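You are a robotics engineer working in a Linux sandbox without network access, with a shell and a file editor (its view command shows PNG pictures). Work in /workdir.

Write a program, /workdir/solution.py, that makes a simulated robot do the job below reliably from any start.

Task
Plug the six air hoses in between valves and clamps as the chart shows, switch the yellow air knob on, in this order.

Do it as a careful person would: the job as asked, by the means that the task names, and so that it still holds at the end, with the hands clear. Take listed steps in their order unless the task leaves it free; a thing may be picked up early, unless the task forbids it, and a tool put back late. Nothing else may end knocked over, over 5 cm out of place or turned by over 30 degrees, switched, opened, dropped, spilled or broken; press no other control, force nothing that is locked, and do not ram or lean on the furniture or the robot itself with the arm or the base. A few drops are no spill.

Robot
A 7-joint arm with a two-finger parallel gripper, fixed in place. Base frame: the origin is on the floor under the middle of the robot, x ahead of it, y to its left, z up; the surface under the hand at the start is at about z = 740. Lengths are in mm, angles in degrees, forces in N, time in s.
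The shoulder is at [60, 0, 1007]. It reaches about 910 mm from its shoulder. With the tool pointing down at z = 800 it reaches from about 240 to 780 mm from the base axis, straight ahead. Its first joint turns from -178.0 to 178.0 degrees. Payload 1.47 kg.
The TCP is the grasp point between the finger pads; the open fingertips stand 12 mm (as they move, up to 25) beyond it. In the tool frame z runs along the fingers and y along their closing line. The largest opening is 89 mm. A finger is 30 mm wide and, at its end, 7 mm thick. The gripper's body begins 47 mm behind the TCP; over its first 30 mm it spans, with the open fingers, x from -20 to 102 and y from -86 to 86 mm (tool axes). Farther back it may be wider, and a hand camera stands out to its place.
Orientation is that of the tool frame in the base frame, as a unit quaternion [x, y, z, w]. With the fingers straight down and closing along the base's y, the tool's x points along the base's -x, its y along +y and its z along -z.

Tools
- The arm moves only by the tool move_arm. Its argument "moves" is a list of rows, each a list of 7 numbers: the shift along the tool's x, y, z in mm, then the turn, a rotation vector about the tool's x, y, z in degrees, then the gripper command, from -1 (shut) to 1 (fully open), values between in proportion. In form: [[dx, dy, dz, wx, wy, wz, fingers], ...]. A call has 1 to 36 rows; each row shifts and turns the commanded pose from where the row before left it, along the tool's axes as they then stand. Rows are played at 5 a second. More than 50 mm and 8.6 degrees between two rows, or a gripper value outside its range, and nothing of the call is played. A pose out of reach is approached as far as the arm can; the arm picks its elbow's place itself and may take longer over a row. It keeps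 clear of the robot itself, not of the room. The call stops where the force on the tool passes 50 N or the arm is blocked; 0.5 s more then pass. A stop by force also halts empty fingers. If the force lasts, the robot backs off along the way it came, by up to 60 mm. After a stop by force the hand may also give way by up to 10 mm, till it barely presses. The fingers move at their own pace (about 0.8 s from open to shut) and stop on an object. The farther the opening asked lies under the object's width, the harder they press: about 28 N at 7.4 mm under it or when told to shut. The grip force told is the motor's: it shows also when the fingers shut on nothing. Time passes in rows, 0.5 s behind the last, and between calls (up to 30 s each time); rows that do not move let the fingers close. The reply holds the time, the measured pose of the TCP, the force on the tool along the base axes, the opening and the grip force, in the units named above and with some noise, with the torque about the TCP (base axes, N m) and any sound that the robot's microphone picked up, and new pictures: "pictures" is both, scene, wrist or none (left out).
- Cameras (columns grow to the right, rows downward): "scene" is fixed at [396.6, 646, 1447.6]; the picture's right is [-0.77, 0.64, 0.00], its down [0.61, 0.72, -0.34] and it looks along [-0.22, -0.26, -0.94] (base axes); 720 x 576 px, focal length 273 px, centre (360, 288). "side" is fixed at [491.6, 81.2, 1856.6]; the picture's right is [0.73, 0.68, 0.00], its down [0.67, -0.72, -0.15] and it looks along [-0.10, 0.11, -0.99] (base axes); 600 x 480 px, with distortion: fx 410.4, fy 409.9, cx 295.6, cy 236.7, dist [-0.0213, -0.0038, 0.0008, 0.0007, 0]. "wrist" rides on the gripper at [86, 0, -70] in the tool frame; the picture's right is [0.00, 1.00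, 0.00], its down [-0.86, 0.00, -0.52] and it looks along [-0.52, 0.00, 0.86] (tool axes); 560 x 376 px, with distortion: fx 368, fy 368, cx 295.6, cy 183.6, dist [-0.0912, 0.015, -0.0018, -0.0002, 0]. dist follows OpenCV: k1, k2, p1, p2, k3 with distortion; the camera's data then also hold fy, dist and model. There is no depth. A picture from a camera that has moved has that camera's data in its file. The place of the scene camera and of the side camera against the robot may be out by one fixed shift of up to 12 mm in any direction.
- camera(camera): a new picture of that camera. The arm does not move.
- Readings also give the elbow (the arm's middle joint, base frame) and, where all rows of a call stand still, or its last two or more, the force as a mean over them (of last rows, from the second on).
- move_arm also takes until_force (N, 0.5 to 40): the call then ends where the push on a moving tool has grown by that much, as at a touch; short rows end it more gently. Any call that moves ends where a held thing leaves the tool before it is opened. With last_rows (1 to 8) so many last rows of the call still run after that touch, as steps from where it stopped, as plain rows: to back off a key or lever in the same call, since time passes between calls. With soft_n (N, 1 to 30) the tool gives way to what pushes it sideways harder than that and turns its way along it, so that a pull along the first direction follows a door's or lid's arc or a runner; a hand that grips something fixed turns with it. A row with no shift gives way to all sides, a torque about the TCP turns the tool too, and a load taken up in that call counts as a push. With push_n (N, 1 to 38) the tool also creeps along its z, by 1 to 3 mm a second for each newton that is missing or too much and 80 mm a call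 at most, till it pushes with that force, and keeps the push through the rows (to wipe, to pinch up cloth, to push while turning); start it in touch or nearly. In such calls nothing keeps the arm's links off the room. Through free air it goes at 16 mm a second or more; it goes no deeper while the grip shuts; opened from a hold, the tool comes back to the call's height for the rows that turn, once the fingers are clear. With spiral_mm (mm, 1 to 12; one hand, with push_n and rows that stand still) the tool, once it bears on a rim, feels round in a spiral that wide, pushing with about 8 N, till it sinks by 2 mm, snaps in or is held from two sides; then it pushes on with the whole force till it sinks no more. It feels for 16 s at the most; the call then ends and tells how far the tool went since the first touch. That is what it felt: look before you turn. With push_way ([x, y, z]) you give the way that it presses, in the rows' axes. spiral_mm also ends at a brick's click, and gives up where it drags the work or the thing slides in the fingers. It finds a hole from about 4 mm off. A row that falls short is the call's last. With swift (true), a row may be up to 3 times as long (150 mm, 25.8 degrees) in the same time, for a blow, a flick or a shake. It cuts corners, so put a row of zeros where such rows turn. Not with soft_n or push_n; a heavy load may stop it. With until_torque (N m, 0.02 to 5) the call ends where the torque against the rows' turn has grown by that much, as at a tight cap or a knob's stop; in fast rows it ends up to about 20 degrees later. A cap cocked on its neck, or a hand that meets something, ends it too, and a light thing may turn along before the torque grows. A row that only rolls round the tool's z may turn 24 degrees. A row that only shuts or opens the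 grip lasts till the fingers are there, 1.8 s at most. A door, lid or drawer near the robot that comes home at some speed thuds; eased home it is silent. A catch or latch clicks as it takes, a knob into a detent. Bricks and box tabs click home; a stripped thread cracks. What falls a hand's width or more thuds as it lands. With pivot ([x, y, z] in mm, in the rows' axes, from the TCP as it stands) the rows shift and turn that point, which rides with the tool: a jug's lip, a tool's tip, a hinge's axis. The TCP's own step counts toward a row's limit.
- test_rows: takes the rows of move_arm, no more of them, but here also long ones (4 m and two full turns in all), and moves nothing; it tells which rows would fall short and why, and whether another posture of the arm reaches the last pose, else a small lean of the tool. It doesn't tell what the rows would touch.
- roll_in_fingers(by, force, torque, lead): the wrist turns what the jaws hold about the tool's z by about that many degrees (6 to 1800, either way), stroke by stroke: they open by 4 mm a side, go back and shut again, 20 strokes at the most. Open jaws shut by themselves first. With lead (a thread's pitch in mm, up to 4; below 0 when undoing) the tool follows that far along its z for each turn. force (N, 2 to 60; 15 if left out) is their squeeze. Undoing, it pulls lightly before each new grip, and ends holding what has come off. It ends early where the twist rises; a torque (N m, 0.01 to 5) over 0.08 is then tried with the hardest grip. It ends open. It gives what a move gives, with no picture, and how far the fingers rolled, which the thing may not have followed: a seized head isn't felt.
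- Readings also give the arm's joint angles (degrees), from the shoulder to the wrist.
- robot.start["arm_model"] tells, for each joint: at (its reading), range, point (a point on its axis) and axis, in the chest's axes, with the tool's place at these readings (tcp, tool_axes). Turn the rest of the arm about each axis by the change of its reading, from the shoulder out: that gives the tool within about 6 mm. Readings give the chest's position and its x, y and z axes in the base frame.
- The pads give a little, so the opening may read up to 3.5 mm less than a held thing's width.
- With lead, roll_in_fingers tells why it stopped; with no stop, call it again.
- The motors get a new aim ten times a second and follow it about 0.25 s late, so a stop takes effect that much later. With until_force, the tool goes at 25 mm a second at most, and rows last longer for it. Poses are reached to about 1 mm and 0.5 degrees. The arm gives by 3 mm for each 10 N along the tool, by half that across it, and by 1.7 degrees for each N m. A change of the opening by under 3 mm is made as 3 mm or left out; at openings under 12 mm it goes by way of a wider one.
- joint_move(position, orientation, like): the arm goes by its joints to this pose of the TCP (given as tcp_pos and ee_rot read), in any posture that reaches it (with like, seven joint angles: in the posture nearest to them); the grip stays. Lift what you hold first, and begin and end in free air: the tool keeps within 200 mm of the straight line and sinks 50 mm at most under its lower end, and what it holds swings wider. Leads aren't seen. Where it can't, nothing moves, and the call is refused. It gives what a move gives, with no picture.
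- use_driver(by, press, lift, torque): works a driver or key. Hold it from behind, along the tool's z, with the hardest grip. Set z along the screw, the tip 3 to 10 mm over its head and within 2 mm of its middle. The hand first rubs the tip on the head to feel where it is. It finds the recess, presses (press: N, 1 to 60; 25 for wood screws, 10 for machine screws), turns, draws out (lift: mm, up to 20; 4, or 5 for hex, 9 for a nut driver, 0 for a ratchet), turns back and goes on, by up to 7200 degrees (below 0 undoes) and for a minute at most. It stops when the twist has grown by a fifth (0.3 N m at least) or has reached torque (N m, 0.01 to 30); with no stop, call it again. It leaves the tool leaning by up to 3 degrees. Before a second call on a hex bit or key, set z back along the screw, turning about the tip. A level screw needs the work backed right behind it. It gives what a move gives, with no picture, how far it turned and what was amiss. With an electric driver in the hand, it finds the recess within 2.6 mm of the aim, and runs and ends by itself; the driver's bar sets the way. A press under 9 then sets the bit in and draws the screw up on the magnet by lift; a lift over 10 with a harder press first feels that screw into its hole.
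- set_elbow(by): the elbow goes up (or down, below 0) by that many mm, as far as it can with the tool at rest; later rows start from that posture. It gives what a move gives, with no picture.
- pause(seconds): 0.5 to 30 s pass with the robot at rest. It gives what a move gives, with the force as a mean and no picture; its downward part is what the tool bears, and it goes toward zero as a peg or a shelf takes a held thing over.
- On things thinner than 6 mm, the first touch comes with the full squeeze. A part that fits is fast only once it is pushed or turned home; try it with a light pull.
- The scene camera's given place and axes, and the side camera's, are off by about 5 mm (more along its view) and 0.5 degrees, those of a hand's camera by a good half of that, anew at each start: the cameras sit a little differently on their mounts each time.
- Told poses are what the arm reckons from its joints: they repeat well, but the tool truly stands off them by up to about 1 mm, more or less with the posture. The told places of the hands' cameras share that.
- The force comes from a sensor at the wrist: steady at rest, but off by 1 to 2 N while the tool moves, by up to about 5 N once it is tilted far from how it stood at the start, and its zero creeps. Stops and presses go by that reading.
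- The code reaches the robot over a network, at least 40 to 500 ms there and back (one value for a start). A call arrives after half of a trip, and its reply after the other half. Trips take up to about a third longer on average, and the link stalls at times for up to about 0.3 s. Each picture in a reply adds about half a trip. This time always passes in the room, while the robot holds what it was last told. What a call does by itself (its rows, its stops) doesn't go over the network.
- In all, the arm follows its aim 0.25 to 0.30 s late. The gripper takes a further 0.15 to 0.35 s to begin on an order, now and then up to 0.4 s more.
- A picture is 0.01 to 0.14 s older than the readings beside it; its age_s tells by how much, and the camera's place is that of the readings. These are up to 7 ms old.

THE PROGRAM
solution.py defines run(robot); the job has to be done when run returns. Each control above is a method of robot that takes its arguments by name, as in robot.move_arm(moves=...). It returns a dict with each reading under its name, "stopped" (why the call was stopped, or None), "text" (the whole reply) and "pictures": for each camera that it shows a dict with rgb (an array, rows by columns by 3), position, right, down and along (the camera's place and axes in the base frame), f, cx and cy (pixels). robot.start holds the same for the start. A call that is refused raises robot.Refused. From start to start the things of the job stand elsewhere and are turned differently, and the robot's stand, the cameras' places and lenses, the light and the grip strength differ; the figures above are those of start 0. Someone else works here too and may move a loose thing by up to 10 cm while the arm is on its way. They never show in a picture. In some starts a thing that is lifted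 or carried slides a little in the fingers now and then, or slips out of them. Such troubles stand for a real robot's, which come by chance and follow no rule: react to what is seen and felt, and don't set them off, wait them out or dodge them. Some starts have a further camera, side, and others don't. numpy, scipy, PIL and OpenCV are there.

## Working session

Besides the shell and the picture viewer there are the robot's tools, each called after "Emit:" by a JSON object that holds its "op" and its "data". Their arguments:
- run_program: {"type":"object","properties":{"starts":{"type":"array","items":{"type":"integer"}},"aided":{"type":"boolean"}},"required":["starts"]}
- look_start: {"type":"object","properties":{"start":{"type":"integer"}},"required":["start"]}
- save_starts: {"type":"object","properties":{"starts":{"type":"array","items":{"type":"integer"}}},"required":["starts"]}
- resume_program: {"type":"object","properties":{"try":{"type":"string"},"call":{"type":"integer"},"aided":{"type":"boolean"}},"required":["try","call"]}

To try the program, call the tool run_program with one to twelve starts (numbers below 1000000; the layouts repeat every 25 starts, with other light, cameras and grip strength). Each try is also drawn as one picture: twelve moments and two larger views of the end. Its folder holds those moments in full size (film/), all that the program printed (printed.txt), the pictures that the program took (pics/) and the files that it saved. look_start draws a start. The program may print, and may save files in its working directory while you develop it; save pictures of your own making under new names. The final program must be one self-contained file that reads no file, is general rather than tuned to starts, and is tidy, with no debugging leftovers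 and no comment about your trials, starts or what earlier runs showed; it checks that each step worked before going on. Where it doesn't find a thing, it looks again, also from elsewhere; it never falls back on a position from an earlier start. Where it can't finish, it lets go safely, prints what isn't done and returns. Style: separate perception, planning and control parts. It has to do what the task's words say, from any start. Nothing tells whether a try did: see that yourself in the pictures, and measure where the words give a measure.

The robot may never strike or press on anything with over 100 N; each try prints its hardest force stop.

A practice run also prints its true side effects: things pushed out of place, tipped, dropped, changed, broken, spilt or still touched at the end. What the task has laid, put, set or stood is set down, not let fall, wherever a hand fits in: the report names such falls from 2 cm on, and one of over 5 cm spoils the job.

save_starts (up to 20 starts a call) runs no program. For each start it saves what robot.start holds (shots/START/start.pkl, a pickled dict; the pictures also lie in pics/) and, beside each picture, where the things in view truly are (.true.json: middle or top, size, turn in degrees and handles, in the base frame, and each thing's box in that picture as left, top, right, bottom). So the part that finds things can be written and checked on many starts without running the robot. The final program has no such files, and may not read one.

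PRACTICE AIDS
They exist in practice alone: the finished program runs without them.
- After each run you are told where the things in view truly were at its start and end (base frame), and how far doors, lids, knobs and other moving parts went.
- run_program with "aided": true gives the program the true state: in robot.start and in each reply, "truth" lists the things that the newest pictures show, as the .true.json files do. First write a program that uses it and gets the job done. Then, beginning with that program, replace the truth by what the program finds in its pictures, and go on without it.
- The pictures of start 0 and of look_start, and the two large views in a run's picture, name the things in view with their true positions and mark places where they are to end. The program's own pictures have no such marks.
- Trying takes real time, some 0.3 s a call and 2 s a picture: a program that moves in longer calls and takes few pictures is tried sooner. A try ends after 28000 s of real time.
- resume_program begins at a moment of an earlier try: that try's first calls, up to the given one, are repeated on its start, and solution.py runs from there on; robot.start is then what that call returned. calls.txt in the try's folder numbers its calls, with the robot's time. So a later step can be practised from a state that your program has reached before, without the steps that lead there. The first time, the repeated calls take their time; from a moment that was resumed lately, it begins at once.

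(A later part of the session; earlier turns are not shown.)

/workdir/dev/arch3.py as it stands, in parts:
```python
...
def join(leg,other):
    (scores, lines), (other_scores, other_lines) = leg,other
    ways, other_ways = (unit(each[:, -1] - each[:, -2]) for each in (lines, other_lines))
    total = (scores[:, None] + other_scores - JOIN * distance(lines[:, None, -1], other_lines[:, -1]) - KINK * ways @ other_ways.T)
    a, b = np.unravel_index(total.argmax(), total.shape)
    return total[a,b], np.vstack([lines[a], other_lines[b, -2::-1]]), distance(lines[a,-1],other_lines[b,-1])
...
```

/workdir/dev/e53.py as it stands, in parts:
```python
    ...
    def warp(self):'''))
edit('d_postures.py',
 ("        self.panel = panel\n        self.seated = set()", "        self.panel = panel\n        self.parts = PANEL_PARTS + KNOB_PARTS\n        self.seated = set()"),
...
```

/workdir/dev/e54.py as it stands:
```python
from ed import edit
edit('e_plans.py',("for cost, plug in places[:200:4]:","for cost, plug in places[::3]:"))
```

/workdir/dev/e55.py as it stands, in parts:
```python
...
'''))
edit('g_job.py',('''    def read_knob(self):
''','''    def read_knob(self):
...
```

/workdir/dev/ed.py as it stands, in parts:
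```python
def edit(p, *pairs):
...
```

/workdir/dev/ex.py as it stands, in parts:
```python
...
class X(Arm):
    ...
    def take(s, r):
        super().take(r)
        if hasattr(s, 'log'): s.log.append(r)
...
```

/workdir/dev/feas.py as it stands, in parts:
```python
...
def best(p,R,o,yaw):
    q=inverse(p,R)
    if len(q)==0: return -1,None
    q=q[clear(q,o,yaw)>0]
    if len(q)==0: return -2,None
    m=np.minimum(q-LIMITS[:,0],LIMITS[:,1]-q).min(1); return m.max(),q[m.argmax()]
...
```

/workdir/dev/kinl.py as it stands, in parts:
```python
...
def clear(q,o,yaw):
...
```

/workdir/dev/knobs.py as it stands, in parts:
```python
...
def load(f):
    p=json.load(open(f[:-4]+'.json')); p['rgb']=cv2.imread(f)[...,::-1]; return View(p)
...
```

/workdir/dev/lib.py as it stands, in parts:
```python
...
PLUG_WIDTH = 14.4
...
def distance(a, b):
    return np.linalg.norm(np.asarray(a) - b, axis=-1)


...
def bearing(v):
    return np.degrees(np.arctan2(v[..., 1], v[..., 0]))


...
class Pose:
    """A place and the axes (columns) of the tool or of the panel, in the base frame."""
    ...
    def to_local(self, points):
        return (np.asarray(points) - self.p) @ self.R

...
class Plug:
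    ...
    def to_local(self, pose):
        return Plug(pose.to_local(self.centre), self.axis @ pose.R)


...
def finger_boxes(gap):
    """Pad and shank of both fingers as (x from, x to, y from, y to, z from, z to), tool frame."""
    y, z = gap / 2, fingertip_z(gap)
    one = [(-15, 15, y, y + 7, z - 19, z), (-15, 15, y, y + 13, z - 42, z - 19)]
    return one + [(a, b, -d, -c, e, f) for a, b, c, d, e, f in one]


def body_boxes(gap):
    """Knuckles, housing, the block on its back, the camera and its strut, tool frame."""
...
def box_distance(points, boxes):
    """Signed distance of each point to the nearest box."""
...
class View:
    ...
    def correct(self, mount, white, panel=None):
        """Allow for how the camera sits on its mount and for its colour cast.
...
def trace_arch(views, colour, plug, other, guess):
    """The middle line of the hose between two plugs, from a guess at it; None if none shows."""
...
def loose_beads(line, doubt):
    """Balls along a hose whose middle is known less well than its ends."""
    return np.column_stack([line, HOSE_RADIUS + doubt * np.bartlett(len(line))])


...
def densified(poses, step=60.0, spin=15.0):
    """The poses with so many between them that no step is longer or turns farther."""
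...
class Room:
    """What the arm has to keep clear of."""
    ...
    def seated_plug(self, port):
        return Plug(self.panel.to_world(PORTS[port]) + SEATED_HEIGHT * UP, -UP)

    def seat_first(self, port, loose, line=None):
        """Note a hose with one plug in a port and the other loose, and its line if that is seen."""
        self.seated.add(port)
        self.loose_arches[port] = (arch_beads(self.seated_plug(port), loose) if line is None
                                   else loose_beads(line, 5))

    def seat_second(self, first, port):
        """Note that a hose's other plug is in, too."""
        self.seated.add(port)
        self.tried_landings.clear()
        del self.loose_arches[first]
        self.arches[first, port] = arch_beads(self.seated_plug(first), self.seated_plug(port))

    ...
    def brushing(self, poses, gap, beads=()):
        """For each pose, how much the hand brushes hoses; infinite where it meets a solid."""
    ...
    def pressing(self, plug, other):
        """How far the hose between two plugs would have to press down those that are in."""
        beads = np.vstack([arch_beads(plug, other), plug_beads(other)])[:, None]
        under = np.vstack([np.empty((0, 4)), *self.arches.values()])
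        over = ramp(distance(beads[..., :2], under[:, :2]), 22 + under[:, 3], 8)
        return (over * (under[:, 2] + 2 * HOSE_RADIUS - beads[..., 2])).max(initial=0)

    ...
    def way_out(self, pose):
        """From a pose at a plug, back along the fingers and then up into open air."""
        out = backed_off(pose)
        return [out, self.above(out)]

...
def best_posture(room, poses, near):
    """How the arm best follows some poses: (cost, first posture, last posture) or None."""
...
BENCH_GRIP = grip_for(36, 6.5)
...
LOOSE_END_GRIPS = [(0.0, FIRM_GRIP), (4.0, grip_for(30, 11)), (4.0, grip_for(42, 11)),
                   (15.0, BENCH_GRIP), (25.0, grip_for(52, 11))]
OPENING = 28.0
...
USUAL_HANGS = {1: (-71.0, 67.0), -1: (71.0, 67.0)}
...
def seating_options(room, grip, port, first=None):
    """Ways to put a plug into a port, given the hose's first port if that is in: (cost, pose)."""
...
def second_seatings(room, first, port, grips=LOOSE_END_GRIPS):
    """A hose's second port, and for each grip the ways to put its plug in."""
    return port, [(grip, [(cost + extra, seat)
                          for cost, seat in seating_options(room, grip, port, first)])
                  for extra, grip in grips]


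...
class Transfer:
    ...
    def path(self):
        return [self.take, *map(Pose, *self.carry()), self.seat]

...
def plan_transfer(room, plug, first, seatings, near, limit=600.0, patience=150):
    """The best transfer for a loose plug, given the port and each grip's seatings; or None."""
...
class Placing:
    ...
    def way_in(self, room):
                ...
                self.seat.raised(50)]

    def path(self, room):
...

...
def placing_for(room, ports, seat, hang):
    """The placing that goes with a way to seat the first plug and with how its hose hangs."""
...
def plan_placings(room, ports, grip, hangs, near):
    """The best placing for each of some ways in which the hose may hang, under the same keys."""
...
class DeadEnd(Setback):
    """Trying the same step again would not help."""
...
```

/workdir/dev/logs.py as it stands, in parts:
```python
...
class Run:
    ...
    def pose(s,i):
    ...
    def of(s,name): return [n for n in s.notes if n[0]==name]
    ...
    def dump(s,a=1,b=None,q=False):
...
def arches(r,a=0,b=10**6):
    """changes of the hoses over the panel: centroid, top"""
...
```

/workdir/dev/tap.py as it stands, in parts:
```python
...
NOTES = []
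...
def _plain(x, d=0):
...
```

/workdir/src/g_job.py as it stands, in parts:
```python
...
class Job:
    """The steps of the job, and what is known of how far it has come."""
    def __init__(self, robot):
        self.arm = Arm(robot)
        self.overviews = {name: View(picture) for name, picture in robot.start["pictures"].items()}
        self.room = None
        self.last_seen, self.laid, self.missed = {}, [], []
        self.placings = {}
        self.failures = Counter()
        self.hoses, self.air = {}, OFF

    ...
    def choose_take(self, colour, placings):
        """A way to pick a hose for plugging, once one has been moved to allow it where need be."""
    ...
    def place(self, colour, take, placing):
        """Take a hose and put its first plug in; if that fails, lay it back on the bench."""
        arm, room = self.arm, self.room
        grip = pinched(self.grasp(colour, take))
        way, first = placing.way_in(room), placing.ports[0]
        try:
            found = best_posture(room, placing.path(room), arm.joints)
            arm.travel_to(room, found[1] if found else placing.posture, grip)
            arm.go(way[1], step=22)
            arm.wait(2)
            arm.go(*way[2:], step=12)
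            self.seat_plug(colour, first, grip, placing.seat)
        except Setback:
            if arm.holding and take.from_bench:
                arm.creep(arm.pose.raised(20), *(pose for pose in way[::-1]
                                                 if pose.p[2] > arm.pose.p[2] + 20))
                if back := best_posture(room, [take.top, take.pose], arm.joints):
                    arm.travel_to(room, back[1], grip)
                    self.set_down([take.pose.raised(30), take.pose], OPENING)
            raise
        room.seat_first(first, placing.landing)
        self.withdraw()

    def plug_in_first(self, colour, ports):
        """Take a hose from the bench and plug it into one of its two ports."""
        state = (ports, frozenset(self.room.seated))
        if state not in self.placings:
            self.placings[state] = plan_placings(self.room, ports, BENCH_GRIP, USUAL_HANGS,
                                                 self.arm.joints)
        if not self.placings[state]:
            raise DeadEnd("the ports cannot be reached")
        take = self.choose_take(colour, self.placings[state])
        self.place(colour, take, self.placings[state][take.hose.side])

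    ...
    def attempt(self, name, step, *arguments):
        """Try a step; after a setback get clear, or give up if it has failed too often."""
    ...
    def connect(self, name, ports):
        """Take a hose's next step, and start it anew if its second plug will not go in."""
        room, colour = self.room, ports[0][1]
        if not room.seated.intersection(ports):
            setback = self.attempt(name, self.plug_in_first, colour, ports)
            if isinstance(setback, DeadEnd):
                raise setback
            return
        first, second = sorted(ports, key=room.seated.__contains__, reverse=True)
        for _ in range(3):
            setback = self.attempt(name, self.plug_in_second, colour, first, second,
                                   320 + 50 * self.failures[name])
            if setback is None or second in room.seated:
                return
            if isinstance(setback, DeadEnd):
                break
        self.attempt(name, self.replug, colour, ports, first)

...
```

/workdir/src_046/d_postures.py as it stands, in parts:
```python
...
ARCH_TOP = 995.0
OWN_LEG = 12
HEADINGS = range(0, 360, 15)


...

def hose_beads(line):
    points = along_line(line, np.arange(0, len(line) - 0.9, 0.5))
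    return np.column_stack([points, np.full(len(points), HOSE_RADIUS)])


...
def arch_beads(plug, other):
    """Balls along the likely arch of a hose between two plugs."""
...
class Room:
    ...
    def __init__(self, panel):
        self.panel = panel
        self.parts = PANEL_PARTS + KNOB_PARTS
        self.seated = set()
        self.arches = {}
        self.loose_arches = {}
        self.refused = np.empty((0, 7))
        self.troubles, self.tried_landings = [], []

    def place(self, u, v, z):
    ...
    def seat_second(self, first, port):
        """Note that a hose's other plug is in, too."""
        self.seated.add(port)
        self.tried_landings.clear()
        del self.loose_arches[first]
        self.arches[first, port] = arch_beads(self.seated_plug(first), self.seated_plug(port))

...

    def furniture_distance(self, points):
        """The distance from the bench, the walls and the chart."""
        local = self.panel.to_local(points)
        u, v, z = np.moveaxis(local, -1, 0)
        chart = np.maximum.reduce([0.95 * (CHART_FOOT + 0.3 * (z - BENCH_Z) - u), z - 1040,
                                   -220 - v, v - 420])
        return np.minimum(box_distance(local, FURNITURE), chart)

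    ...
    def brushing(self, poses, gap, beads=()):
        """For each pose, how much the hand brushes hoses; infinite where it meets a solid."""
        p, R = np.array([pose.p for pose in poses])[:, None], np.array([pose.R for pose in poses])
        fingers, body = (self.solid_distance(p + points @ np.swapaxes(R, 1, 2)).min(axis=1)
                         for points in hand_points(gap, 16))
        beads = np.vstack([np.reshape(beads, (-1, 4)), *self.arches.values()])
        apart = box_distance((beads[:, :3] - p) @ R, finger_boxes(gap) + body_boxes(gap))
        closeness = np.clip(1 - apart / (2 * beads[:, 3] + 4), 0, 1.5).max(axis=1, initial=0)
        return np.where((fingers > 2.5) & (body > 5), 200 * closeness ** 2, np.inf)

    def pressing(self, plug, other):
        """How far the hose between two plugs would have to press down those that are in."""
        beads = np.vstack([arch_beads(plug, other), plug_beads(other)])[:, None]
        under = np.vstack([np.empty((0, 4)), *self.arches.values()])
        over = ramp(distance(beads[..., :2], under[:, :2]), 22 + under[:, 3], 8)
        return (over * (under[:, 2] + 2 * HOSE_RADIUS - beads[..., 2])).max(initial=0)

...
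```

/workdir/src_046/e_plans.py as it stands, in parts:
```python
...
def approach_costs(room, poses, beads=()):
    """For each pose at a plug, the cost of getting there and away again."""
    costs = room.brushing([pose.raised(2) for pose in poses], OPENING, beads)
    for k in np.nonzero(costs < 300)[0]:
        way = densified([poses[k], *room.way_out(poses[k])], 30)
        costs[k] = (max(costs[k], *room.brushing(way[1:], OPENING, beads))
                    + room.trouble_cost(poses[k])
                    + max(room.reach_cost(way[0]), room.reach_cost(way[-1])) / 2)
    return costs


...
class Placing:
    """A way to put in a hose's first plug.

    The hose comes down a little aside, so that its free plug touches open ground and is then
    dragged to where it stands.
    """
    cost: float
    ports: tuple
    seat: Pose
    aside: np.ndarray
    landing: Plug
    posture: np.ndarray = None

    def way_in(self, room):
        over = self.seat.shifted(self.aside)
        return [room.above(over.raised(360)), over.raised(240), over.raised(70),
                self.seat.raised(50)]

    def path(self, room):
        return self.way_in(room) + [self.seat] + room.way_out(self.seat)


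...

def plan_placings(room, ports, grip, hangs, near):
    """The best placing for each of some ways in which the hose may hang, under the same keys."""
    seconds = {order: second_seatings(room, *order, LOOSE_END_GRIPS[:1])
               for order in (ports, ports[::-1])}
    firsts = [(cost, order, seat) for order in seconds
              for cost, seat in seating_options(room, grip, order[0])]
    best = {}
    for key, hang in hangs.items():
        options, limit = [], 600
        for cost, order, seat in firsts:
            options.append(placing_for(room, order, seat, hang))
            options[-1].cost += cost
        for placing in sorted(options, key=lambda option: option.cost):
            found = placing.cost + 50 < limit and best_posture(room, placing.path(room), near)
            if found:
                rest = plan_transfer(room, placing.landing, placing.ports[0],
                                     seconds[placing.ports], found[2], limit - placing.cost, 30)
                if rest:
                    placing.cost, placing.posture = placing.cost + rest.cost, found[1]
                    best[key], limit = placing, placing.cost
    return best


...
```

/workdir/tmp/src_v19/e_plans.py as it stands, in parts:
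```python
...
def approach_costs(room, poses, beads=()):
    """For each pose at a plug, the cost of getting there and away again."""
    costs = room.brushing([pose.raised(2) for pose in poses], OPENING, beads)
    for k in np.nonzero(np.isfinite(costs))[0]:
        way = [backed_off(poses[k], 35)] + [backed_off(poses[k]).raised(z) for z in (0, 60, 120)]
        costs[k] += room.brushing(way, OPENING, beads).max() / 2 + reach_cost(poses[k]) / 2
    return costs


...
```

View /workdir/tmp/a.png

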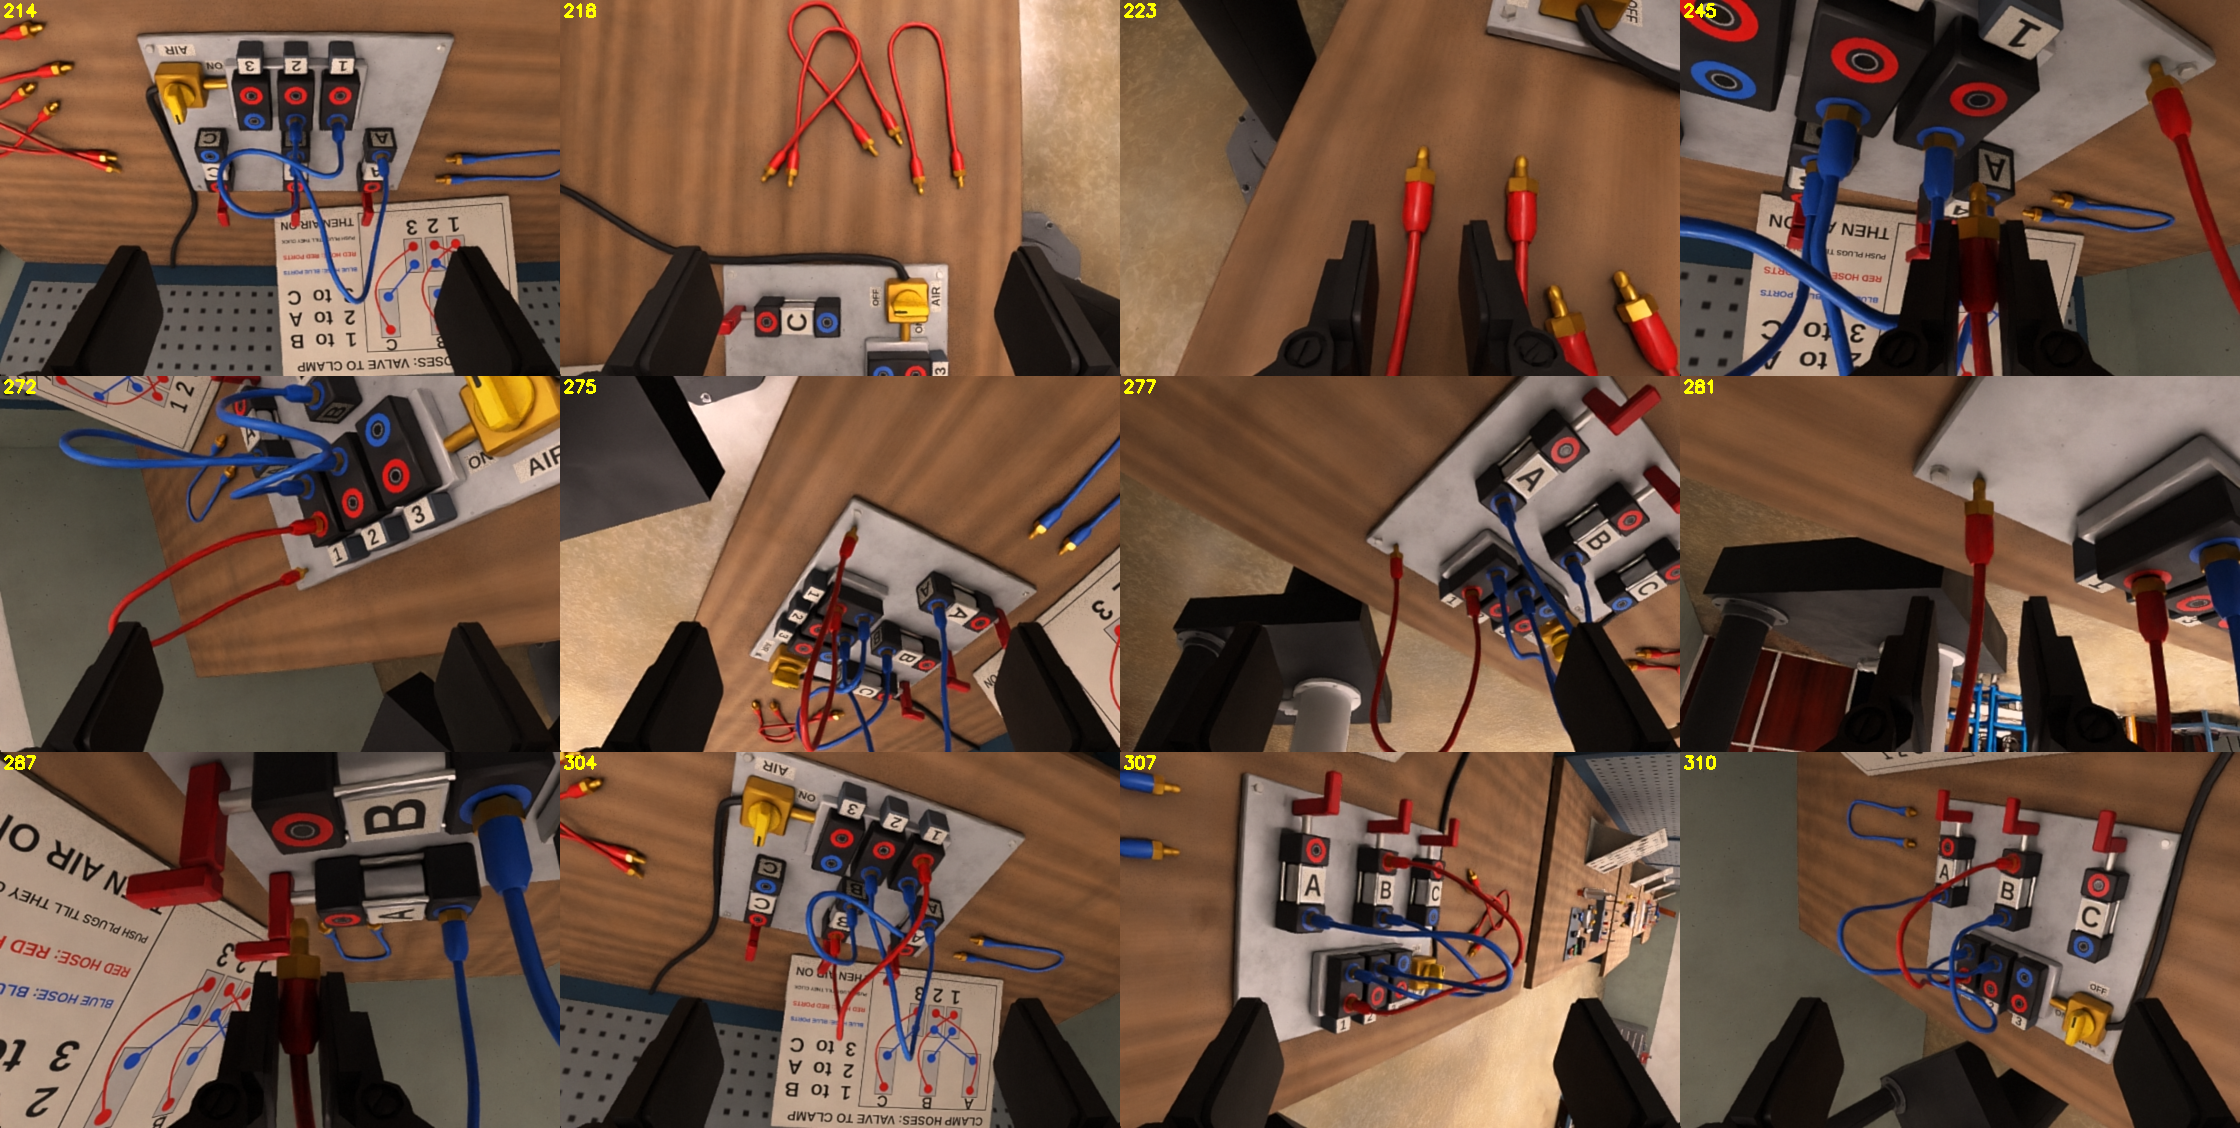

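```bash
cd /workdir/dev; cat > t63.py <<'E'
from knobs import *
import time,lib
P,mount,white,fs=pickle.load(open('p319.pkl','rb'))
def views(ks):
    vs=[load(f) for f in fs if int(f.split('/')[-1][:3]) in ks]
    for v in vs: v.correct(mount,white,P)
    return vs
room=Room(P)
def add(a,b,ks):
    room.seat_first(a,room.seated_plug(b)); room.seat_second(a,b); vs=views(ks)
    for ports,beads in room.arches.items():
        line=trace_arch(vs,ports[0][1],*map(room.seated_plug,ports),beads[:,:3])
        print(ports,None if line is None else P.to_local(line).mean(0))
        if line is not None: room.arches[ports]=loose_beads(line,8)
add(('1','blue'),('B','blue'),(103,105,108))
add(('2','blue'),('A','blue'),(210,212,214))
add(('1','red'),('B','red'),(304,307,310))
pickle.dump(room,open('room319.pkl','wb'))
near=np.array([40,20,0,90,0,80,0.])
for ports in [(('2','red'),('A','red')),(('3','blue'),('C','blue')),(('3','red'),('C','red'))]:
    for p in ports:
        for g,(e,grip) in enumerate([(0,BENCH_GRIP)]+LOOSE_END_GRIPS[:1]):
            o=sorted(seating_options(room,grip,p),key=lambda x:x[0])
            print(p,g,[(round(c),round(bearing(s.R[:,2]@P.R))) for c,s in o[:6]])
    t=time.time(); pl=plan_placings(room,ports,BENCH_GRIP,USUAL_HANGS,near)
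    print({k:(round(v.cost),v.ports[0]) for k,v in pl.items()},time.time()-t)
E
python3 t63.py
```

```text
(('1', 'blue'), ('B', 'blue')) [ -2.1  24.9 908.5]
(('1', 'blue'), ('B', 'blue')) [-24.8 -12.9 872.8]
(('2', 'blue'), ('A', 'blue')) [  8.2  54.7 908.8]
(('1', 'blue'), ('B', 'blue')) [-25.1 -13.4 872.5]
(('2', 'blue'), ('A', 'blue')) [  8.   54.6 908.6]
(('1', 'red'), ('B', 'red')) [ 19.8   7.  901.1]
('2', 'red') 0 [(11, -15), (15, 15), (19, 0), (66, 30), (196, -30), (203, 45)]
('2', 'red') 1 [(13, 15), (16, 0), (37, -15), (95, 30), (202, -30), (249, 45)]
('A', 'red') 0 [(0, -90), (0, -75), (3, -105), (24, -60), (308, -45), (450, 0)]
('A', 'red') 1 [(0, -90), (0, -75), (2, -105), (72, -60), (389, -45), (450, 0)]
{} 3.7552666664123535
('3', 'blue') 0 [(0, 135), (0, 150), (10, 120), (52, 105), (110, 90), (151, 0)]
('3', 'blue') 1 [(1, 135), (5, 150), (30, 120), (84, 105), (163, 90), (205, 0)]
('C', 'blue') 0 [(0, 45), (0, 60), (0, 75), (0, 90), (0, 105), (1, 135)]
('C', 'blue') 1 [(0, 45), (0, 60), (0, 75), (0, 90), (0, 105), (0, 120)]
{} 7.019917011260986
('3', 'red') 0 [(4, 30), (5, 45), (6, -30), (7, 15), (10, -15), (17, 0)]
('3', 'red') 1 [(6, -15), (9, 30), (10, -30), (12, 15), (14, 0), (19, 45)]
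('C', 'red') 0 [(0, 30), (0, 45), (0, 60), (0, 75), (0, 90), (0, 15)]
('C', 'red') 1 [(0, 45), (0, 60), (0, 75), (0, 90), (0, 30), (1, 15)]
{1: (329, ('C', 'red')), -1: (502, ('3', 'red'))} 14.712310791015625
```

```bash
cd /workdir/dev; cat > t64.py <<'E'
from knobs import *
import time,lib
room=pickle.load(open('room319.pkl','rb')); P=room.panel
near=np.array([40,20,0,90,0,80,0.])
for ports in [(('2','red'),('A','red')),(('3','blue'),('C','blue'))]:
    seconds = {order: second_seatings(room, *order, LOOSE_END_GRIPS[:1]) for order in (ports, ports[::-1])}
    firsts = [(cost, order, seat) for order in seconds for cost, seat in seating_options(room, BENCH_GRIP, order[0])]
    for key,hang in USUAL_HANGS.items():
        options=[]
        for cost, order, seat in firsts:
            options.append(placing_for(room, order, seat, hang)); options[-1].cost += cost; options[-1].c0=cost
        for pl in sorted(options,key=lambda o:o.cost)[:6]:
            found=best_posture(room, pl.path(room), near)
            t=time.time()
            rest=found and plan_transfer(room, pl.landing, pl.ports[0], seconds[pl.ports], found[2], 2000, 30)
            s=''
            if rest:
                b=room.brushing(densified(rest.path(), 60)[1:-1], PLUG_WIDTH).max()
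                s='rest %.0f brushed %.0f swivel %.0f seat %.0f'%(rest.cost,b,rest.swivel,bearing(rest.seat.R[:,2]@P.R))
            print(ports[0],key,pl.ports[0],'psi %.0f'%bearing(pl.seat.R[:,2]@P.R),'c0 %.0f cost %.0f'%(pl.c0,pl.cost),P.to_local(pl.landing.centre).round(),bool(found),s,round(time.time()-t,1))
E
python3 t64.py
```

```text
('2', 'red') 1 ('A', 'red') psi -105 c0 3 cost 269 [ 36. 113. 773.] False  0.0
('2', 'red') 1 ('2', 'red') psi -15 c0 11 cost 284 [-69. -71. 773.] True  0.1
('2', 'red') 1 ('A', 'red') psi -90 c0 0 cost 324 [ 34.  88. 773.] True  0.1
('2', 'red') 1 ('A', 'red') psi -60 c0 24 cost 334 [ 53.  61. 773.] True  0.1
('2', 'red') 1 ('2', 'red') psi 0 c0 19 cost 342 [-46. -69. 773.] True  0.1
('2', 'red') 1 ('2', 'red') psi 15 c0 15 cost 353 [-29. -61. 773.] True  0.1
('2', 'red') -1 ('A', 'red') psi -60 c0 24 cost 179 [168. 131. 773.] True  0.2
('2', 'red') -1 ('A', 'red') psi -75 c0 0 cost 192 [170. 113. 773.] True  0.2
('2', 'red') -1 ('A', 'red') psi -90 c0 0 cost 204 [169.  85. 773.] True  0.1
('2', 'red') -1 ('A', 'red') psi -105 c0 3 cost 217 [164.  71. 773.] False  0.0
('2', 'red') -1 ('2', 'red') psi 15 c0 15 cost 240 [-65.  73. 773.] True  0.1
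('2', 'red') -1 ('2', 'red') psi 30 c0 66 cost 288 [-84.  72. 773.] True  0.1
('3', 'blue') 1 ('C', 'blue') psi 30 c0 21 cost 68 [  84. -162.  773.] True rest 553 brushed 260 swivel -0 seat 90 2.1
('3', 'blue') 1 ('C', 'blue') psi 45 c0 0 cost 101 [  95. -147.  773.] True rest 563 brushed 260 swivel -0 seat 90 1.0
('3', 'blue') 1 ('C', 'blue') psi 60 c0 0 cost 164 [  98. -131.  773.] True  0.1
('3', 'blue') 1 ('C', 'blue') psi 75 c0 0 cost 208 [ 100. -113.  773.] True  0.1
('3', 'blue') 1 ('C', 'blue') psi 90 c0 0 cost 245 [ 98. -96. 773.] True  0.1
('3', 'blue') 1 ('C', 'blue') psi 105 c0 0 cost 250 [ 94. -71. 773.] True  0.1
('3', 'blue') -1 ('C', 'blue') psi 150 c0 5 cost 68 [ -14. -160.  773.] False  0.0
('3', 'blue') -1 ('C', 'blue') psi 135 c0 1 cost 103 [ -25. -147.  773.] False  0.0
('3', 'blue') -1 ('C', 'blue') psi 120 c0 2 cost 155 [ -32. -131.  773.] False  0.0
('3', 'blue') -1 ('C', 'blue') psi 105 c0 0 cost 191 [ -34. -113.  773.] True rest 997 brushed 241 swivel 150 seat 0 1.3
('3', 'blue') -1 ('C', 'blue') psi 90 c0 0 cost 211 [-32. -96. 773.] False  0.0
('3', 'blue') -1 ('C', 'blue') psi 75 c0 0 cost 232 [-19. -70. 773.] True  0.1
```

```bash
cd /workdir/dev; cat > t65.py <<'E'
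from knobs import *
import time,lib
room=pickle.load(open('room319.pkl','rb')); P=room.panel
near=np.array([40,20,0,90,0,80,0.])
r=Run('044_start119')
for n in r.of('plan_placings'):
    print(n[2][1],{k:(round(v.cost),v.ports[0],round(bearing(v.seat.R[:,2]@r.P.R)),r.P.to_local(v.landing.centre).round()) for k,v in n[3].items()})
for n in r.of('plan_transfer'):
    t=n[3]; print(n[2][2],round(t.cost),'take',round(bearing(t.take.R[:,2]@r.P.R)),'seat',round(bearing(t.seat.R[:,2]@r.P.R)),r.P.to_local(t.places[6]).round())
ports=(('2','red'),('A','red'))
seconds = {order: second_seatings(room, *order, LOOSE_END_GRIPS[:1]) for order in (ports, ports[::-1])}
firsts = [(cost, order, seat) for order in seconds for cost, seat in seating_options(room, BENCH_GRIP, order[0])]
for key,hang in USUAL_HANGS.items():
    for cost, order, seat in firsts:
        if cost>260: continue
        pl=placing_for(room, order, seat, hang)
        found=best_posture(room, pl.path(room), near)
        rest=found and plan_transfer(room, pl.landing, pl.ports[0], seconds[pl.ports], found[2], 2000, 30)
        print(key,pl.ports[0],'psi %.0f'%bearing(pl.seat.R[:,2]@P.R),'c0 %.0f cost %.0f'%(cost,pl.cost),'brush %.0f press %.0f'%(room.brushing(densified(pl.way_in(room)[1:], 50), PLUG_WIDTH).max(),room.pressing(room.seated_plug(order[0]), pl.landing)),P.to_local(pl.landing.centre).round(),bool(found),rest and round(rest.cost))
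E
python3 t65.py
```

```text
(('1', 'blue'), ('B', 'blue')) {1: (87, ('1', 'blue'), 165, array([-37., 121., 773.])), -1: (118, ('1', 'blue'), 45, array([-64., 114., 773.]))}
(('2', 'blue'), ('A', 'blue')) {1: (167, ('A', 'blue'), -135, array([-33., 144., 773.])), -1: (240, ('A', 'blue'), -15, array([ 74., 173., 763.]))}
(('1', 'red'), ('B', 'red')) {1: (171, ('1', 'red'), -90, array([-139.,   24.,  763.])), -1: (132, ('1', 'red'), 30, array([-84., 120., 773.]))}
(('2', 'red'), ('A', 'red')) {-1: (173, ('2', 'red'), 90, array([-139.,   24.,  763.]))}
(('3', 'blue'), ('C', 'blue')) {1: (110, ('C', 'blue'), -15, array([  38., -185.,  763.])), -1: (233, ('3', 'blue'), 135, array([-98., -80., 773.]))}
(('3', 'red'), ('C', 'red')) {1: (439, ('3', 'red'), -30, array([ -89., -113.,  773.])), -1: (344, ('3', 'red'), 75, array([-131.,  -12.,  763.]))}
('1', 'blue') 69 take -118 seat 90 [ 32.  79. 854.]
('A', 'blue') 123 take 45 seat 75 [ -66.   82. 1025.]
('1', 'red') 97 take -141 seat 75 [ 14. 139. 969.]
('2', 'red') 82 take -68 seat -90 [-89. 136. 854.]
('C', 'blue') 63 take 87 seat 30 [ -44. -148.  853.]
('3', 'red') 129 take 49 seat 90 [-115. -164.  854.]
1 ('2', 'red') psi 0 c0 19 cost 323 brush 10 press 162 [-46. -69. 773.] True None
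1 ('2', 'red') psi 15 c0 15 cost 338 brush 45 press 149 [-29. -61. 773.] True None
1 ('2', 'red') psi 30 c0 66 cost 401 brush 118 press 132 [-15. -48. 773.] True None
1 ('2', 'red') psi 45 c0 203 cost 551 brush 254 press 165 [ -4. -32. 773.] True None
1 ('2', 'red') psi -30 c0 196 cost 213 brush 6 press 17 [-88. -69. 773.] True None
1 ('2', 'red') psi -15 c0 11 cost 273 brush 1 press 109 [-69. -71. 773.] True None
1 ('A', 'red') psi -105 c0 3 cost 266 brush 0 press 116 [ 36. 113. 773.] False None
1 ('A', 'red') psi -90 c0 0 cost 324 brush 0 press 183 [ 34.  88. 773.] True None
1 ('A', 'red') psi -75 c0 0 cost 353 brush 0 press 225 [ 42.  76. 773.] True 1074
1 ('A', 'red') psi -60 c0 24 cost 310 brush 0 press 123 [ 53.  61. 773.] True None
-1 ('2', 'red') psi 0 c0 19 cost 277 brush 68 press 13 [-46.  69. 773.] True None
-1 ('2', 'red') psi 15 c0 15 cost 225 brush 30 press 13 [-65.  73. 773.] True None
-1 ('2', 'red') psi 30 c0 66 cost 222 brush 43 press 13 [-84.  72. 773.] True None
-1 ('2', 'red') psi 45 c0 203 cost 221 brush 59 press 13 [-102.   66.  773.] True None
-1 ('2', 'red') psi -30 c0 196 cost 585 brush 284 press 169 [-15.  48. 773.] True None
-1 ('2', 'red') psi -15 c0 11 cost 465 brush 220 press 69 [-29.  61. 773.] True None
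-1 ('A', 'red') psi -105 c0 3 cost 214 brush 0 press 0 [164.  71. 773.] False None
-1 ('A', 'red') psi -90 c0 0 cost 204 brush 0 press 0 [169.  85. 773.] True None
-1 ('A', 'red') psi -75 c0 0 cost 192 brush 0 press 0 [170. 113. 773.] True None
-1 ('A', 'red') psi -60 c0 24 cost 154 brush 0 press 0 [168. 131. 773.] True None
```

```bash
cd /workdir/dev; cat > e56.py <<'E'
from ed import edit
edit('e_plans.py',
("for k in np.nonzero(costs < 300)[0]:","for k in np.nonzero(np.isfinite(costs))[0]:"),
('''    landing: Plug
    posture: np.ndarray = None
''','''    landing: Plug
    posture: np.ndarray = None
    transfer_cost: float = 0.0
'''),
('''def plan_placings(room, ports, grip, hangs, near):
    """The best placing for each of some ways in which the hose may hang, under the same keys."""
''','''def plan_placings(room, ports, grip, hangs, near, most=600.0):
    """The best placing for each of some ways in which the hose may hang, under the same keys.

    Where other hoses leave no clear way, one will do on which the hand bends them aside.
    """
'''),
("options, limit = [], 600","options, limit = [], most"),
('''                    best[key], limit = placing, placing.cost
    return best
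''','''                    placing.transfer_cost = rest.cost
                    best[key], limit = placing, placing.cost
    return best if best or most > 600 else plan_placings(room, ports, grip, hangs, near, 2000.0)
'''))
edit('g_job.py',
("        self.placings = {}\n","        self.placings, self.transfer_cost = {}, 0.0\n"),
('''        room.seat_first(first, placing.landing)
''','''        room.seat_first(first, placing.landing)
        self.transfer_cost = placing.transfer_cost
'''),
('''            setback = self.attempt(name, self.plug_in_second, colour, first, second,
                                   320 + 50 * self.failures[name])
''','''            limit = max(320, self.transfer_cost + 80) + 50 * self.failures[name]
            setback = self.attempt(name, self.plug_in_second, colour, first, second, limit)
'''))
E
python3 e56.py; ./mk.sh tap.py; cat > t66.py <<'E'
from knobs import *
import time,lib
room=pickle.load(open('room319.pkl','rb')); P=room.panel
near=np.array([40,20,0,90,0,80,0.])
for ports in [(('2','red'),('A','red')),(('3','blue'),('C','blue')),(('3','red'),('C','red'))]:
    t=time.time(); pl=plan_placings(room,ports,BENCH_GRIP,USUAL_HANGS,near)
    print({k:(round(v.cost),round(v.transfer_cost),v.ports[0],round(bearing(v.seat.R[:,2]@P.R)),P.to_local(v.landing.centre).round()) for k,v in pl.items()},time.time()-t)
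E
python3 t66.py
```

```text
{1: (883, 118, ('2', 'red'), -90, array([-139.,  -24.,  763.])), -1: (640, 205, ('A', 'red'), -45, array([161., 147., 773.]))} 10.804998397827148
{1: (621, 553, ('C', 'blue'), 30, array([  84., -162.,  773.])), -1: (1188, 997, ('C', 'blue'), 105, array([ -34., -113.,  773.]))} 19.156660318374634
{1: (329, 300, ('C', 'red'), 15, array([ 139., -173.,  763.])), -1: (502, 102, ('3', 'red'), 135, array([-136.,  -80.,  763.]))} 14.761711597442627
```

```bash
cd /workdir/dev; cat > t67.py <<'E'
from knobs import *
import time,lib
room=pickle.load(open('room319.pkl','rb')); P=room.panel
def hits(poses,gap):
    p, R = np.array([pose.p for pose in poses])[:, None], np.array([pose.R for pose in poses])
    out=[]
    for k,b in room.arches.items():
        a=box_distance((b[:, :3] - p) @ R, finger_boxes(gap) + body_boxes(gap)).min(0)
        i=np.nonzero(a<3)[0]
        if len(i): out.append('%s%s %d-%d %.0f'%(k[0][0],k[0][1][0],i[0],i[-1],a.min()))
    return out
for port in (('2','red'),('A','red'),('3','blue')):
  for c,s in seating_options(room,BENCH_GRIP,port):
    if c>60: print(port,round(bearing(s.R[:,2]@P.R)),round(c),hits([s],OPENING),hits(densified([s,*room.way_out(s)],20),OPENING))
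near=np.array([40,20,0,90,0,80,0.])
full=dict(room.arches)
for cut in (9,12):
  room.arches={k:np.vstack([b[:cut],b[-cut:]]) if k[0]==('1','blue') else b for k,b in full.items()}
  for ports in [(('2','red'),('A','red')),(('3','blue'),('C','blue'))]:
    t=time.time(); pl=plan_placings(room,ports,BENCH_GRIP,USUAL_HANGS,near)
    print({k:(round(v.cost),round(v.transfer_cost),v.ports[0],round(bearing(v.seat.R[:,2]@P.R)),P.to_local(v.landing.centre).round()) for k,v in pl.items()},time.time()-t)
print(P.to_local(full[('1','blue'),('B','blue')][::3,:3]).round().T)
E
python3 t67.py
```

```text
('2', 'red') 30 66 [] []
('2', 'red') 45 203 ['1b 16-19 -0'] ['1b 16-19 -0']
('2', 'red') 60 391 ['1b 15-21 -9'] ['1b 15-21 -9']
('2', 'red') 75 450 ['1b 14-25 -17'] ['1b 14-25 -17']
('2', 'red') 90 450 ['1b 13-26 -14'] ['1b 13-26 -16']
('2', 'red') -90 450 ['1b 1-7 -10', '1r 5-7 -4'] ['1b 1-7 -10', '1r 5-7 -4']
('2', 'red') -30 196 ['1r 3-3 1'] ['1r 3-3 1']
('A', 'red') 0 457 ['2b 26-37 -16'] ['2b 20-37 -16']
('A', 'red') 90 450 ['1r 24-35 -21'] ['1r 23-35 -21']
('A', 'red') -45 308 ['2b 34-36 -5'] ['2b 34-36 -5']
('A', 'red') -30 453 ['2b 30-37 -9'] ['2b 30-37 -9']
('A', 'red') -15 454 ['2b 28-37 -16'] ['2b 28-37 -16']
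('3', 'blue') 0 151 [] []
('3', 'blue') 15 206 ['1b 19-19 -1'] ['1b 19-19 -1']
('3', 'blue') 30 223 ['1b 19-20 -3'] ['1b 19-20 -3']
('3', 'blue') 45 228 ['1b 17-20 -3'] ['1b 17-20 -3']
('3', 'blue') 60 211 ['1b 19-20 -2'] ['1b 19-20 -2']
('3', 'blue') 75 175 ['1b 19-19 1'] ['1b 19-19 1']
('3', 'blue') 90 110 [] []
('3', 'blue') 165 178 ['1b 34-35 1'] ['1b 34-35 1']
('3', 'blue') -90 450 ['1b 6-36 -16', '2b 4-20 -22', '1r 6-16 -9'] ['1b 6-36 -16', '2b 4-22 -22', '1r 6-16 -15']
('3', 'blue') -30 292 ['1b 7-13 -4', '2b 2-3 -1'] ['1b 7-13 -4', '2b 2-3 -1']
('3', 'blue') -15 194 ['1b 12-13 2'] ['1b 12-13 2']
{-1: (148, 92, ('2', 'red'), 90, array([-139.,   24.,  763.]))} 2.960308790206909
{1: (115, 110, ('C', 'blue'), -15, array([  38., -185.,  763.]))} 6.645924091339111
{-1: (208, 92, ('2', 'red'), 90, array([-139.,   24.,  763.]))} 3.047541379928589
{1: (128, 119, ('C', 'blue'), 0, array([  57., -181.,  763.]))} 6.058311462402344
[[-32. -34. -40. -45. -49. -54. -59. -53. -39. -21.  -2.  16.  27.  33.]
 [ 48.  47.  37.  11. -14. -41. -65. -73. -58. -37. -19.  -5.   1.  -1.]
 [822. 851. 873. 873. 861. 857. 870. 895. 913. 912. 900. 883. 858. 830.]]
```

```bash
cd /workdir/dev; cat > e57.py <<'E'
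from ed import edit
edit('e_plans.py',
('''def plan_placings(room, ports, grip, hangs, near, most=600.0):
    """The best placing for each of some ways in which the hose may hang, under the same keys.

    Where other hoses leave no clear way, one will do on which the hand bends them aside.
    """
''','''def plan_placings(room, ports, grip, hangs, near):
    """The best placing for each of some ways in which the hose may hang, under the same keys."""
'''),
("options, limit = [], most","options, limit = [], 600"),
("    return best if best or most > 600 else plan_placings(room, ports, grip, hangs, near, 2000.0)\n","    return best\n"))
edit('d_postures.py',
("OWN_LEG = 12\n","OWN_LEG = 12\nSTIFF_LEG = 9\n"),
("        self.troubles, self.tried_landings = [], []\n","        self.troubles, self.tried_landings, self.yielding = [], [], []\n"),
("        self.tried_landings.clear()\n","        self.tried_landings, self.yielding = [], []\n"),
('''    def furniture_distance(self, points):''','''    def let_yield(self):
        """Let the hand push one more hose's bend aside, the one that leans most; tell if it may."""
        def lean(ports):
            upright = arch_beads(*map(self.seated_plug, ports))
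            return distance(self.arches[ports][:, :3], upright[:, :3]).max()

        left = [ports for ports in self.arches if ports not in self.yielding]
        self.yielding += sorted(left, key=lean)[-1:]
        return bool(left)

    def hose_beads(self):
        """Balls along the finished hoses, but for the bends that may be pushed aside."""
        return np.vstack([np.empty((0, 4))] + [
            np.delete(beads, slice(STIFF_LEG, -STIFF_LEG), axis=0) if ports in self.yielding
            else beads for ports, beads in self.arches.items()])

    def furniture_distance(self, points):'''.replace('hose_beads','firm_beads')),
("np.vstack([np.reshape(beads, (-1, 4)), *self.arches.values()])","np.vstack([np.reshape(beads, (-1, 4)), self.firm_beads()])"),
("under = np.vstack([np.empty((0, 4)), *self.arches.values()])","under = self.firm_beads()"))
edit('g_job.py',
(('''        state = (ports, frozenset(self.room.seated))''','''        take = self.choose_take(colour, self.placings[state])'''),
'''        room, state = self.room, (ports, frozenset(self.room.seated))
        while not self.placings.get(state):
            self.placings[state] = plan_placings(room, ports, BENCH_GRIP, USUAL_HANGS,
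                                                 self.arm.joints)
            if not (self.placings[state] or room.let_yield()):
                raise DeadEnd("the ports cannot be reached")
'''))
E
python3 e57.py; cat > x16.py <<'E'
E
cat > t68.py <<'E'
from knobs import *
old=pickle.load(open('room319.pkl','rb')); P,mount,white,fs=pickle.load(open('p319.pkl','rb'))
room=Room(P); room.seated=old.seated; room.arches=old.arches
near=np.array([40,20,0,90,0,80,0.]); ports=(('2','red'),('A','red'))
print(room.let_yield(),room.yielding)
pl=plan_placings(room,ports,BENCH_GRIP,USUAL_HANGS,near)
print({k:(round(v.cost),round(v.transfer_cost),v.ports[0],round(bearing(v.seat.R[:,2]@P.R))) for k,v in pl.items()})
L=lambda x: 'np.array(%s)'%np.round(x,5).tolist()
open('ctx.py','w').write(f'''
def make_job(robot):
    robot.start.setdefault('pictures', {{}})
    job = Job(robot); job.overviews = {{}}
    room = job.room = Room(Pose({L(P.p)}, Rotation.from_matrix({L(P.R)}).as_matrix()))
    job.arm.panel = room.panel; job.arm.mount, job.arm.white = {L(mount)}, {L(white)}
    room.seated = {room.seated!r}; room.arches = {{{', '.join('%r: %s'%(k,L(v)) for k,v in room.arches.items())}}}
    NOTES.append(('fit_panel', 0, (), _plain((room.panel, job.arm.mount)), 0)); NOTES.append(('plate_white', 0, (), job.arm.white, 0))
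    return job
''')
E
./mk.sh tap.py; python3 t68.py; ./mk.sh ctx.py x15.py tap.py; awk 'length>100' ../src/*.py
```

```text
True [(('1', 'blue'), ('B', 'blue'))]
{-1: (148, 92, ('2', 'red'), 90)}
```

```bash
cd /workdir; ls; ls dev | head -150; wc -l src/*.py; cat dev/mk.sh
```

```text
__pycache__
dev
pics
runs
shots
solution.py
solution_045.py.bak
solution_046.py.bak
src
src_030
src_034
src_038
src_040
src_044
src_046
start0
tmp
arch.py
arch2.py
arch3.py
base.py
boxes.py
calib.py
coarse.pkl
coarse.py
ctx.py
e1.py
e2.py
e3.py
e4.py
e40.py
e41.py
e42.py
e43.py
e44.py
e45.py
e46.py
e47.py
e48.py
e49.py
e50.py
e51.py
e52.py
e53.py
e54.py
e55.py
e56.py
e57.py
ed.py
ends.py
ex.py
fake.py
feas.py
grid.py
grip.py
kin.py
kinl.py
knobs.pkl
knobs.py
lib.py
logs.py
m.py
mk.sh
mont.py
mont2.py
off0.pkl
p1.py
p2.py
p3.py
p319.pkl
prof.py
rect.py
resume.py
room319.pkl
show.py
stats.py
survey.py
t1.py
t10.py
t11.py
t12.py
t13.py
t14.py
t15.py
t16.py
t17.py
t18.py
t19.py
t2.py
t20.py
t21.py
t22.py
t23.py
t24.py
t25.py
t26.py
t27.py
t28.py
t29.py
t3.py
t30.py
t31.py
t32.py
t33.py
t34.py
t35.py
t36.py
t37.py
t38.py
t39.py
t4.py
t40.py
t41.py
t42.py
t43.py
t44.py
t45.py
t46.py
t47.py
t48.py
t49.py
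t5.py
t50.py
t51.py
t52.py
t53.py
t54.py
t55.py
t56.py
t57.py
t58.py
t59.py
t6.py
t60.py
t61.py
t62.py
t63.py
t64.py
t65.py
t66.py
t67.py
t68.py
t7.py
t8.py
t9.py
tap.py
tri.py
unused.py
x1.py
x10.py
x11.py
x12.py
x13.py
x14.py
x15.py
x16.py
x2.py
x3.py
x4.py
x5.py
x6.py
x7.py
x8.py
x9.py
   299 src/a_geometry.py
   194 src/b_views.py
   435 src/c_things.py
   380 src/d_postures.py
   551 src/e_plans.py
   240 src/f_control.py
   488 src/g_job.py
  2587 total
#!/bin/bash
# mk.sh extra...  -> solution.py from the parts in src plus extras from dev
cd /workdir/dev; cat ../src/[a-g]_*.py > lib.py; cat lib.py "$@" > /workdir/solution.py; python3 -m py_compile /workdir/solution.py
```

```bash
cd /workdir/dev; ./mk.sh; awk 'length>100' ../solution.py; python3 unused.py; diff ../solution.py ../solution_046.py.bak
```

```text
once: ['run']
no doc: ['run', '__init__', '__init__', '__init__', '__init__']
938d937
< STIFF_LEG = 9
1008c1007
<         self.troubles, self.tried_landings, self.yielding = [], [], []
---
>         self.troubles, self.tried_landings = [], []
1030c1029
<         self.tried_landings, self.yielding = [], []
---
>         self.tried_landings.clear()
1042,1057d1040
<     def let_yield(self):
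<         """Let the hand push one more hose's bend aside, the one that leans most; tell if it may."""
<         def lean(ports):
<             upright = arch_beads(*map(self.seated_plug, ports))
<             return distance(self.arches[ports][:, :3], upright[:, :3]).max()
< 
<         left = [ports for ports in self.arches if ports not in self.yielding]
<         self.yielding += sorted(left, key=lean)[-1:]
<         return bool(left)
< 
<     def firm_beads(self):
<         """Balls along the finished hoses, but for the bends that may be pushed aside."""
<         return np.vstack([np.empty((0, 4))] + [
<             np.delete(beads, slice(STIFF_LEG, -STIFF_LEG), axis=0) if ports in self.yielding
<             else beads for ports, beads in self.arches.items()])
< 
1091c1074
<         beads = np.vstack([np.reshape(beads, (-1, 4)), self.firm_beads()])
---
>         beads = np.vstack([np.reshape(beads, (-1, 4)), *self.arches.values()])
1099c1082
<         under = self.firm_beads()
---
>         under = np.vstack([np.empty((0, 4)), *self.arches.values()])
1585c1568
<     for k in np.nonzero(np.isfinite(costs))[0]:
---
>     for k in np.nonzero(costs < 300)[0]:
1718d1700
<     transfer_cost: float = 0.0
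1776d1757
<                     placing.transfer_cost = rest.cost
2117c2098
<         self.placings, self.transfer_cost = {}, 0.0
---
>         self.placings = {}
2404d2384
<         self.transfer_cost = placing.transfer_cost
2409,2411c2389,2391
<         room, state = self.room, (ports, frozenset(self.room.seated))
<         while not self.placings.get(state):
<             self.placings[state] = plan_placings(room, ports, BENCH_GRIP, USUAL_HANGS,
---
>         state = (ports, frozenset(self.room.seated))
>         if state not in self.placings:
>             self.placings[state] = plan_placings(self.room, ports, BENCH_GRIP, USUAL_HANGS,
2413,2414c2393,2394
<             if not (self.placings[state] or room.let_yield()):
<                 raise DeadEnd("the ports cannot be reached")
---
>         if not self.placings[state]:
>             raise DeadEnd("the ports cannot be reached")
2507,2508c2487,2488
<             limit = max(320, self.transfer_cost + 80) + 50 * self.failures[name]
<             setback = self.attempt(name, self.plug_in_second, colour, first, second, limit)
---
>             setback = self.attempt(name, self.plug_in_second, colour, first, second,
>                                    320 + 50 * self.failures[name])
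```

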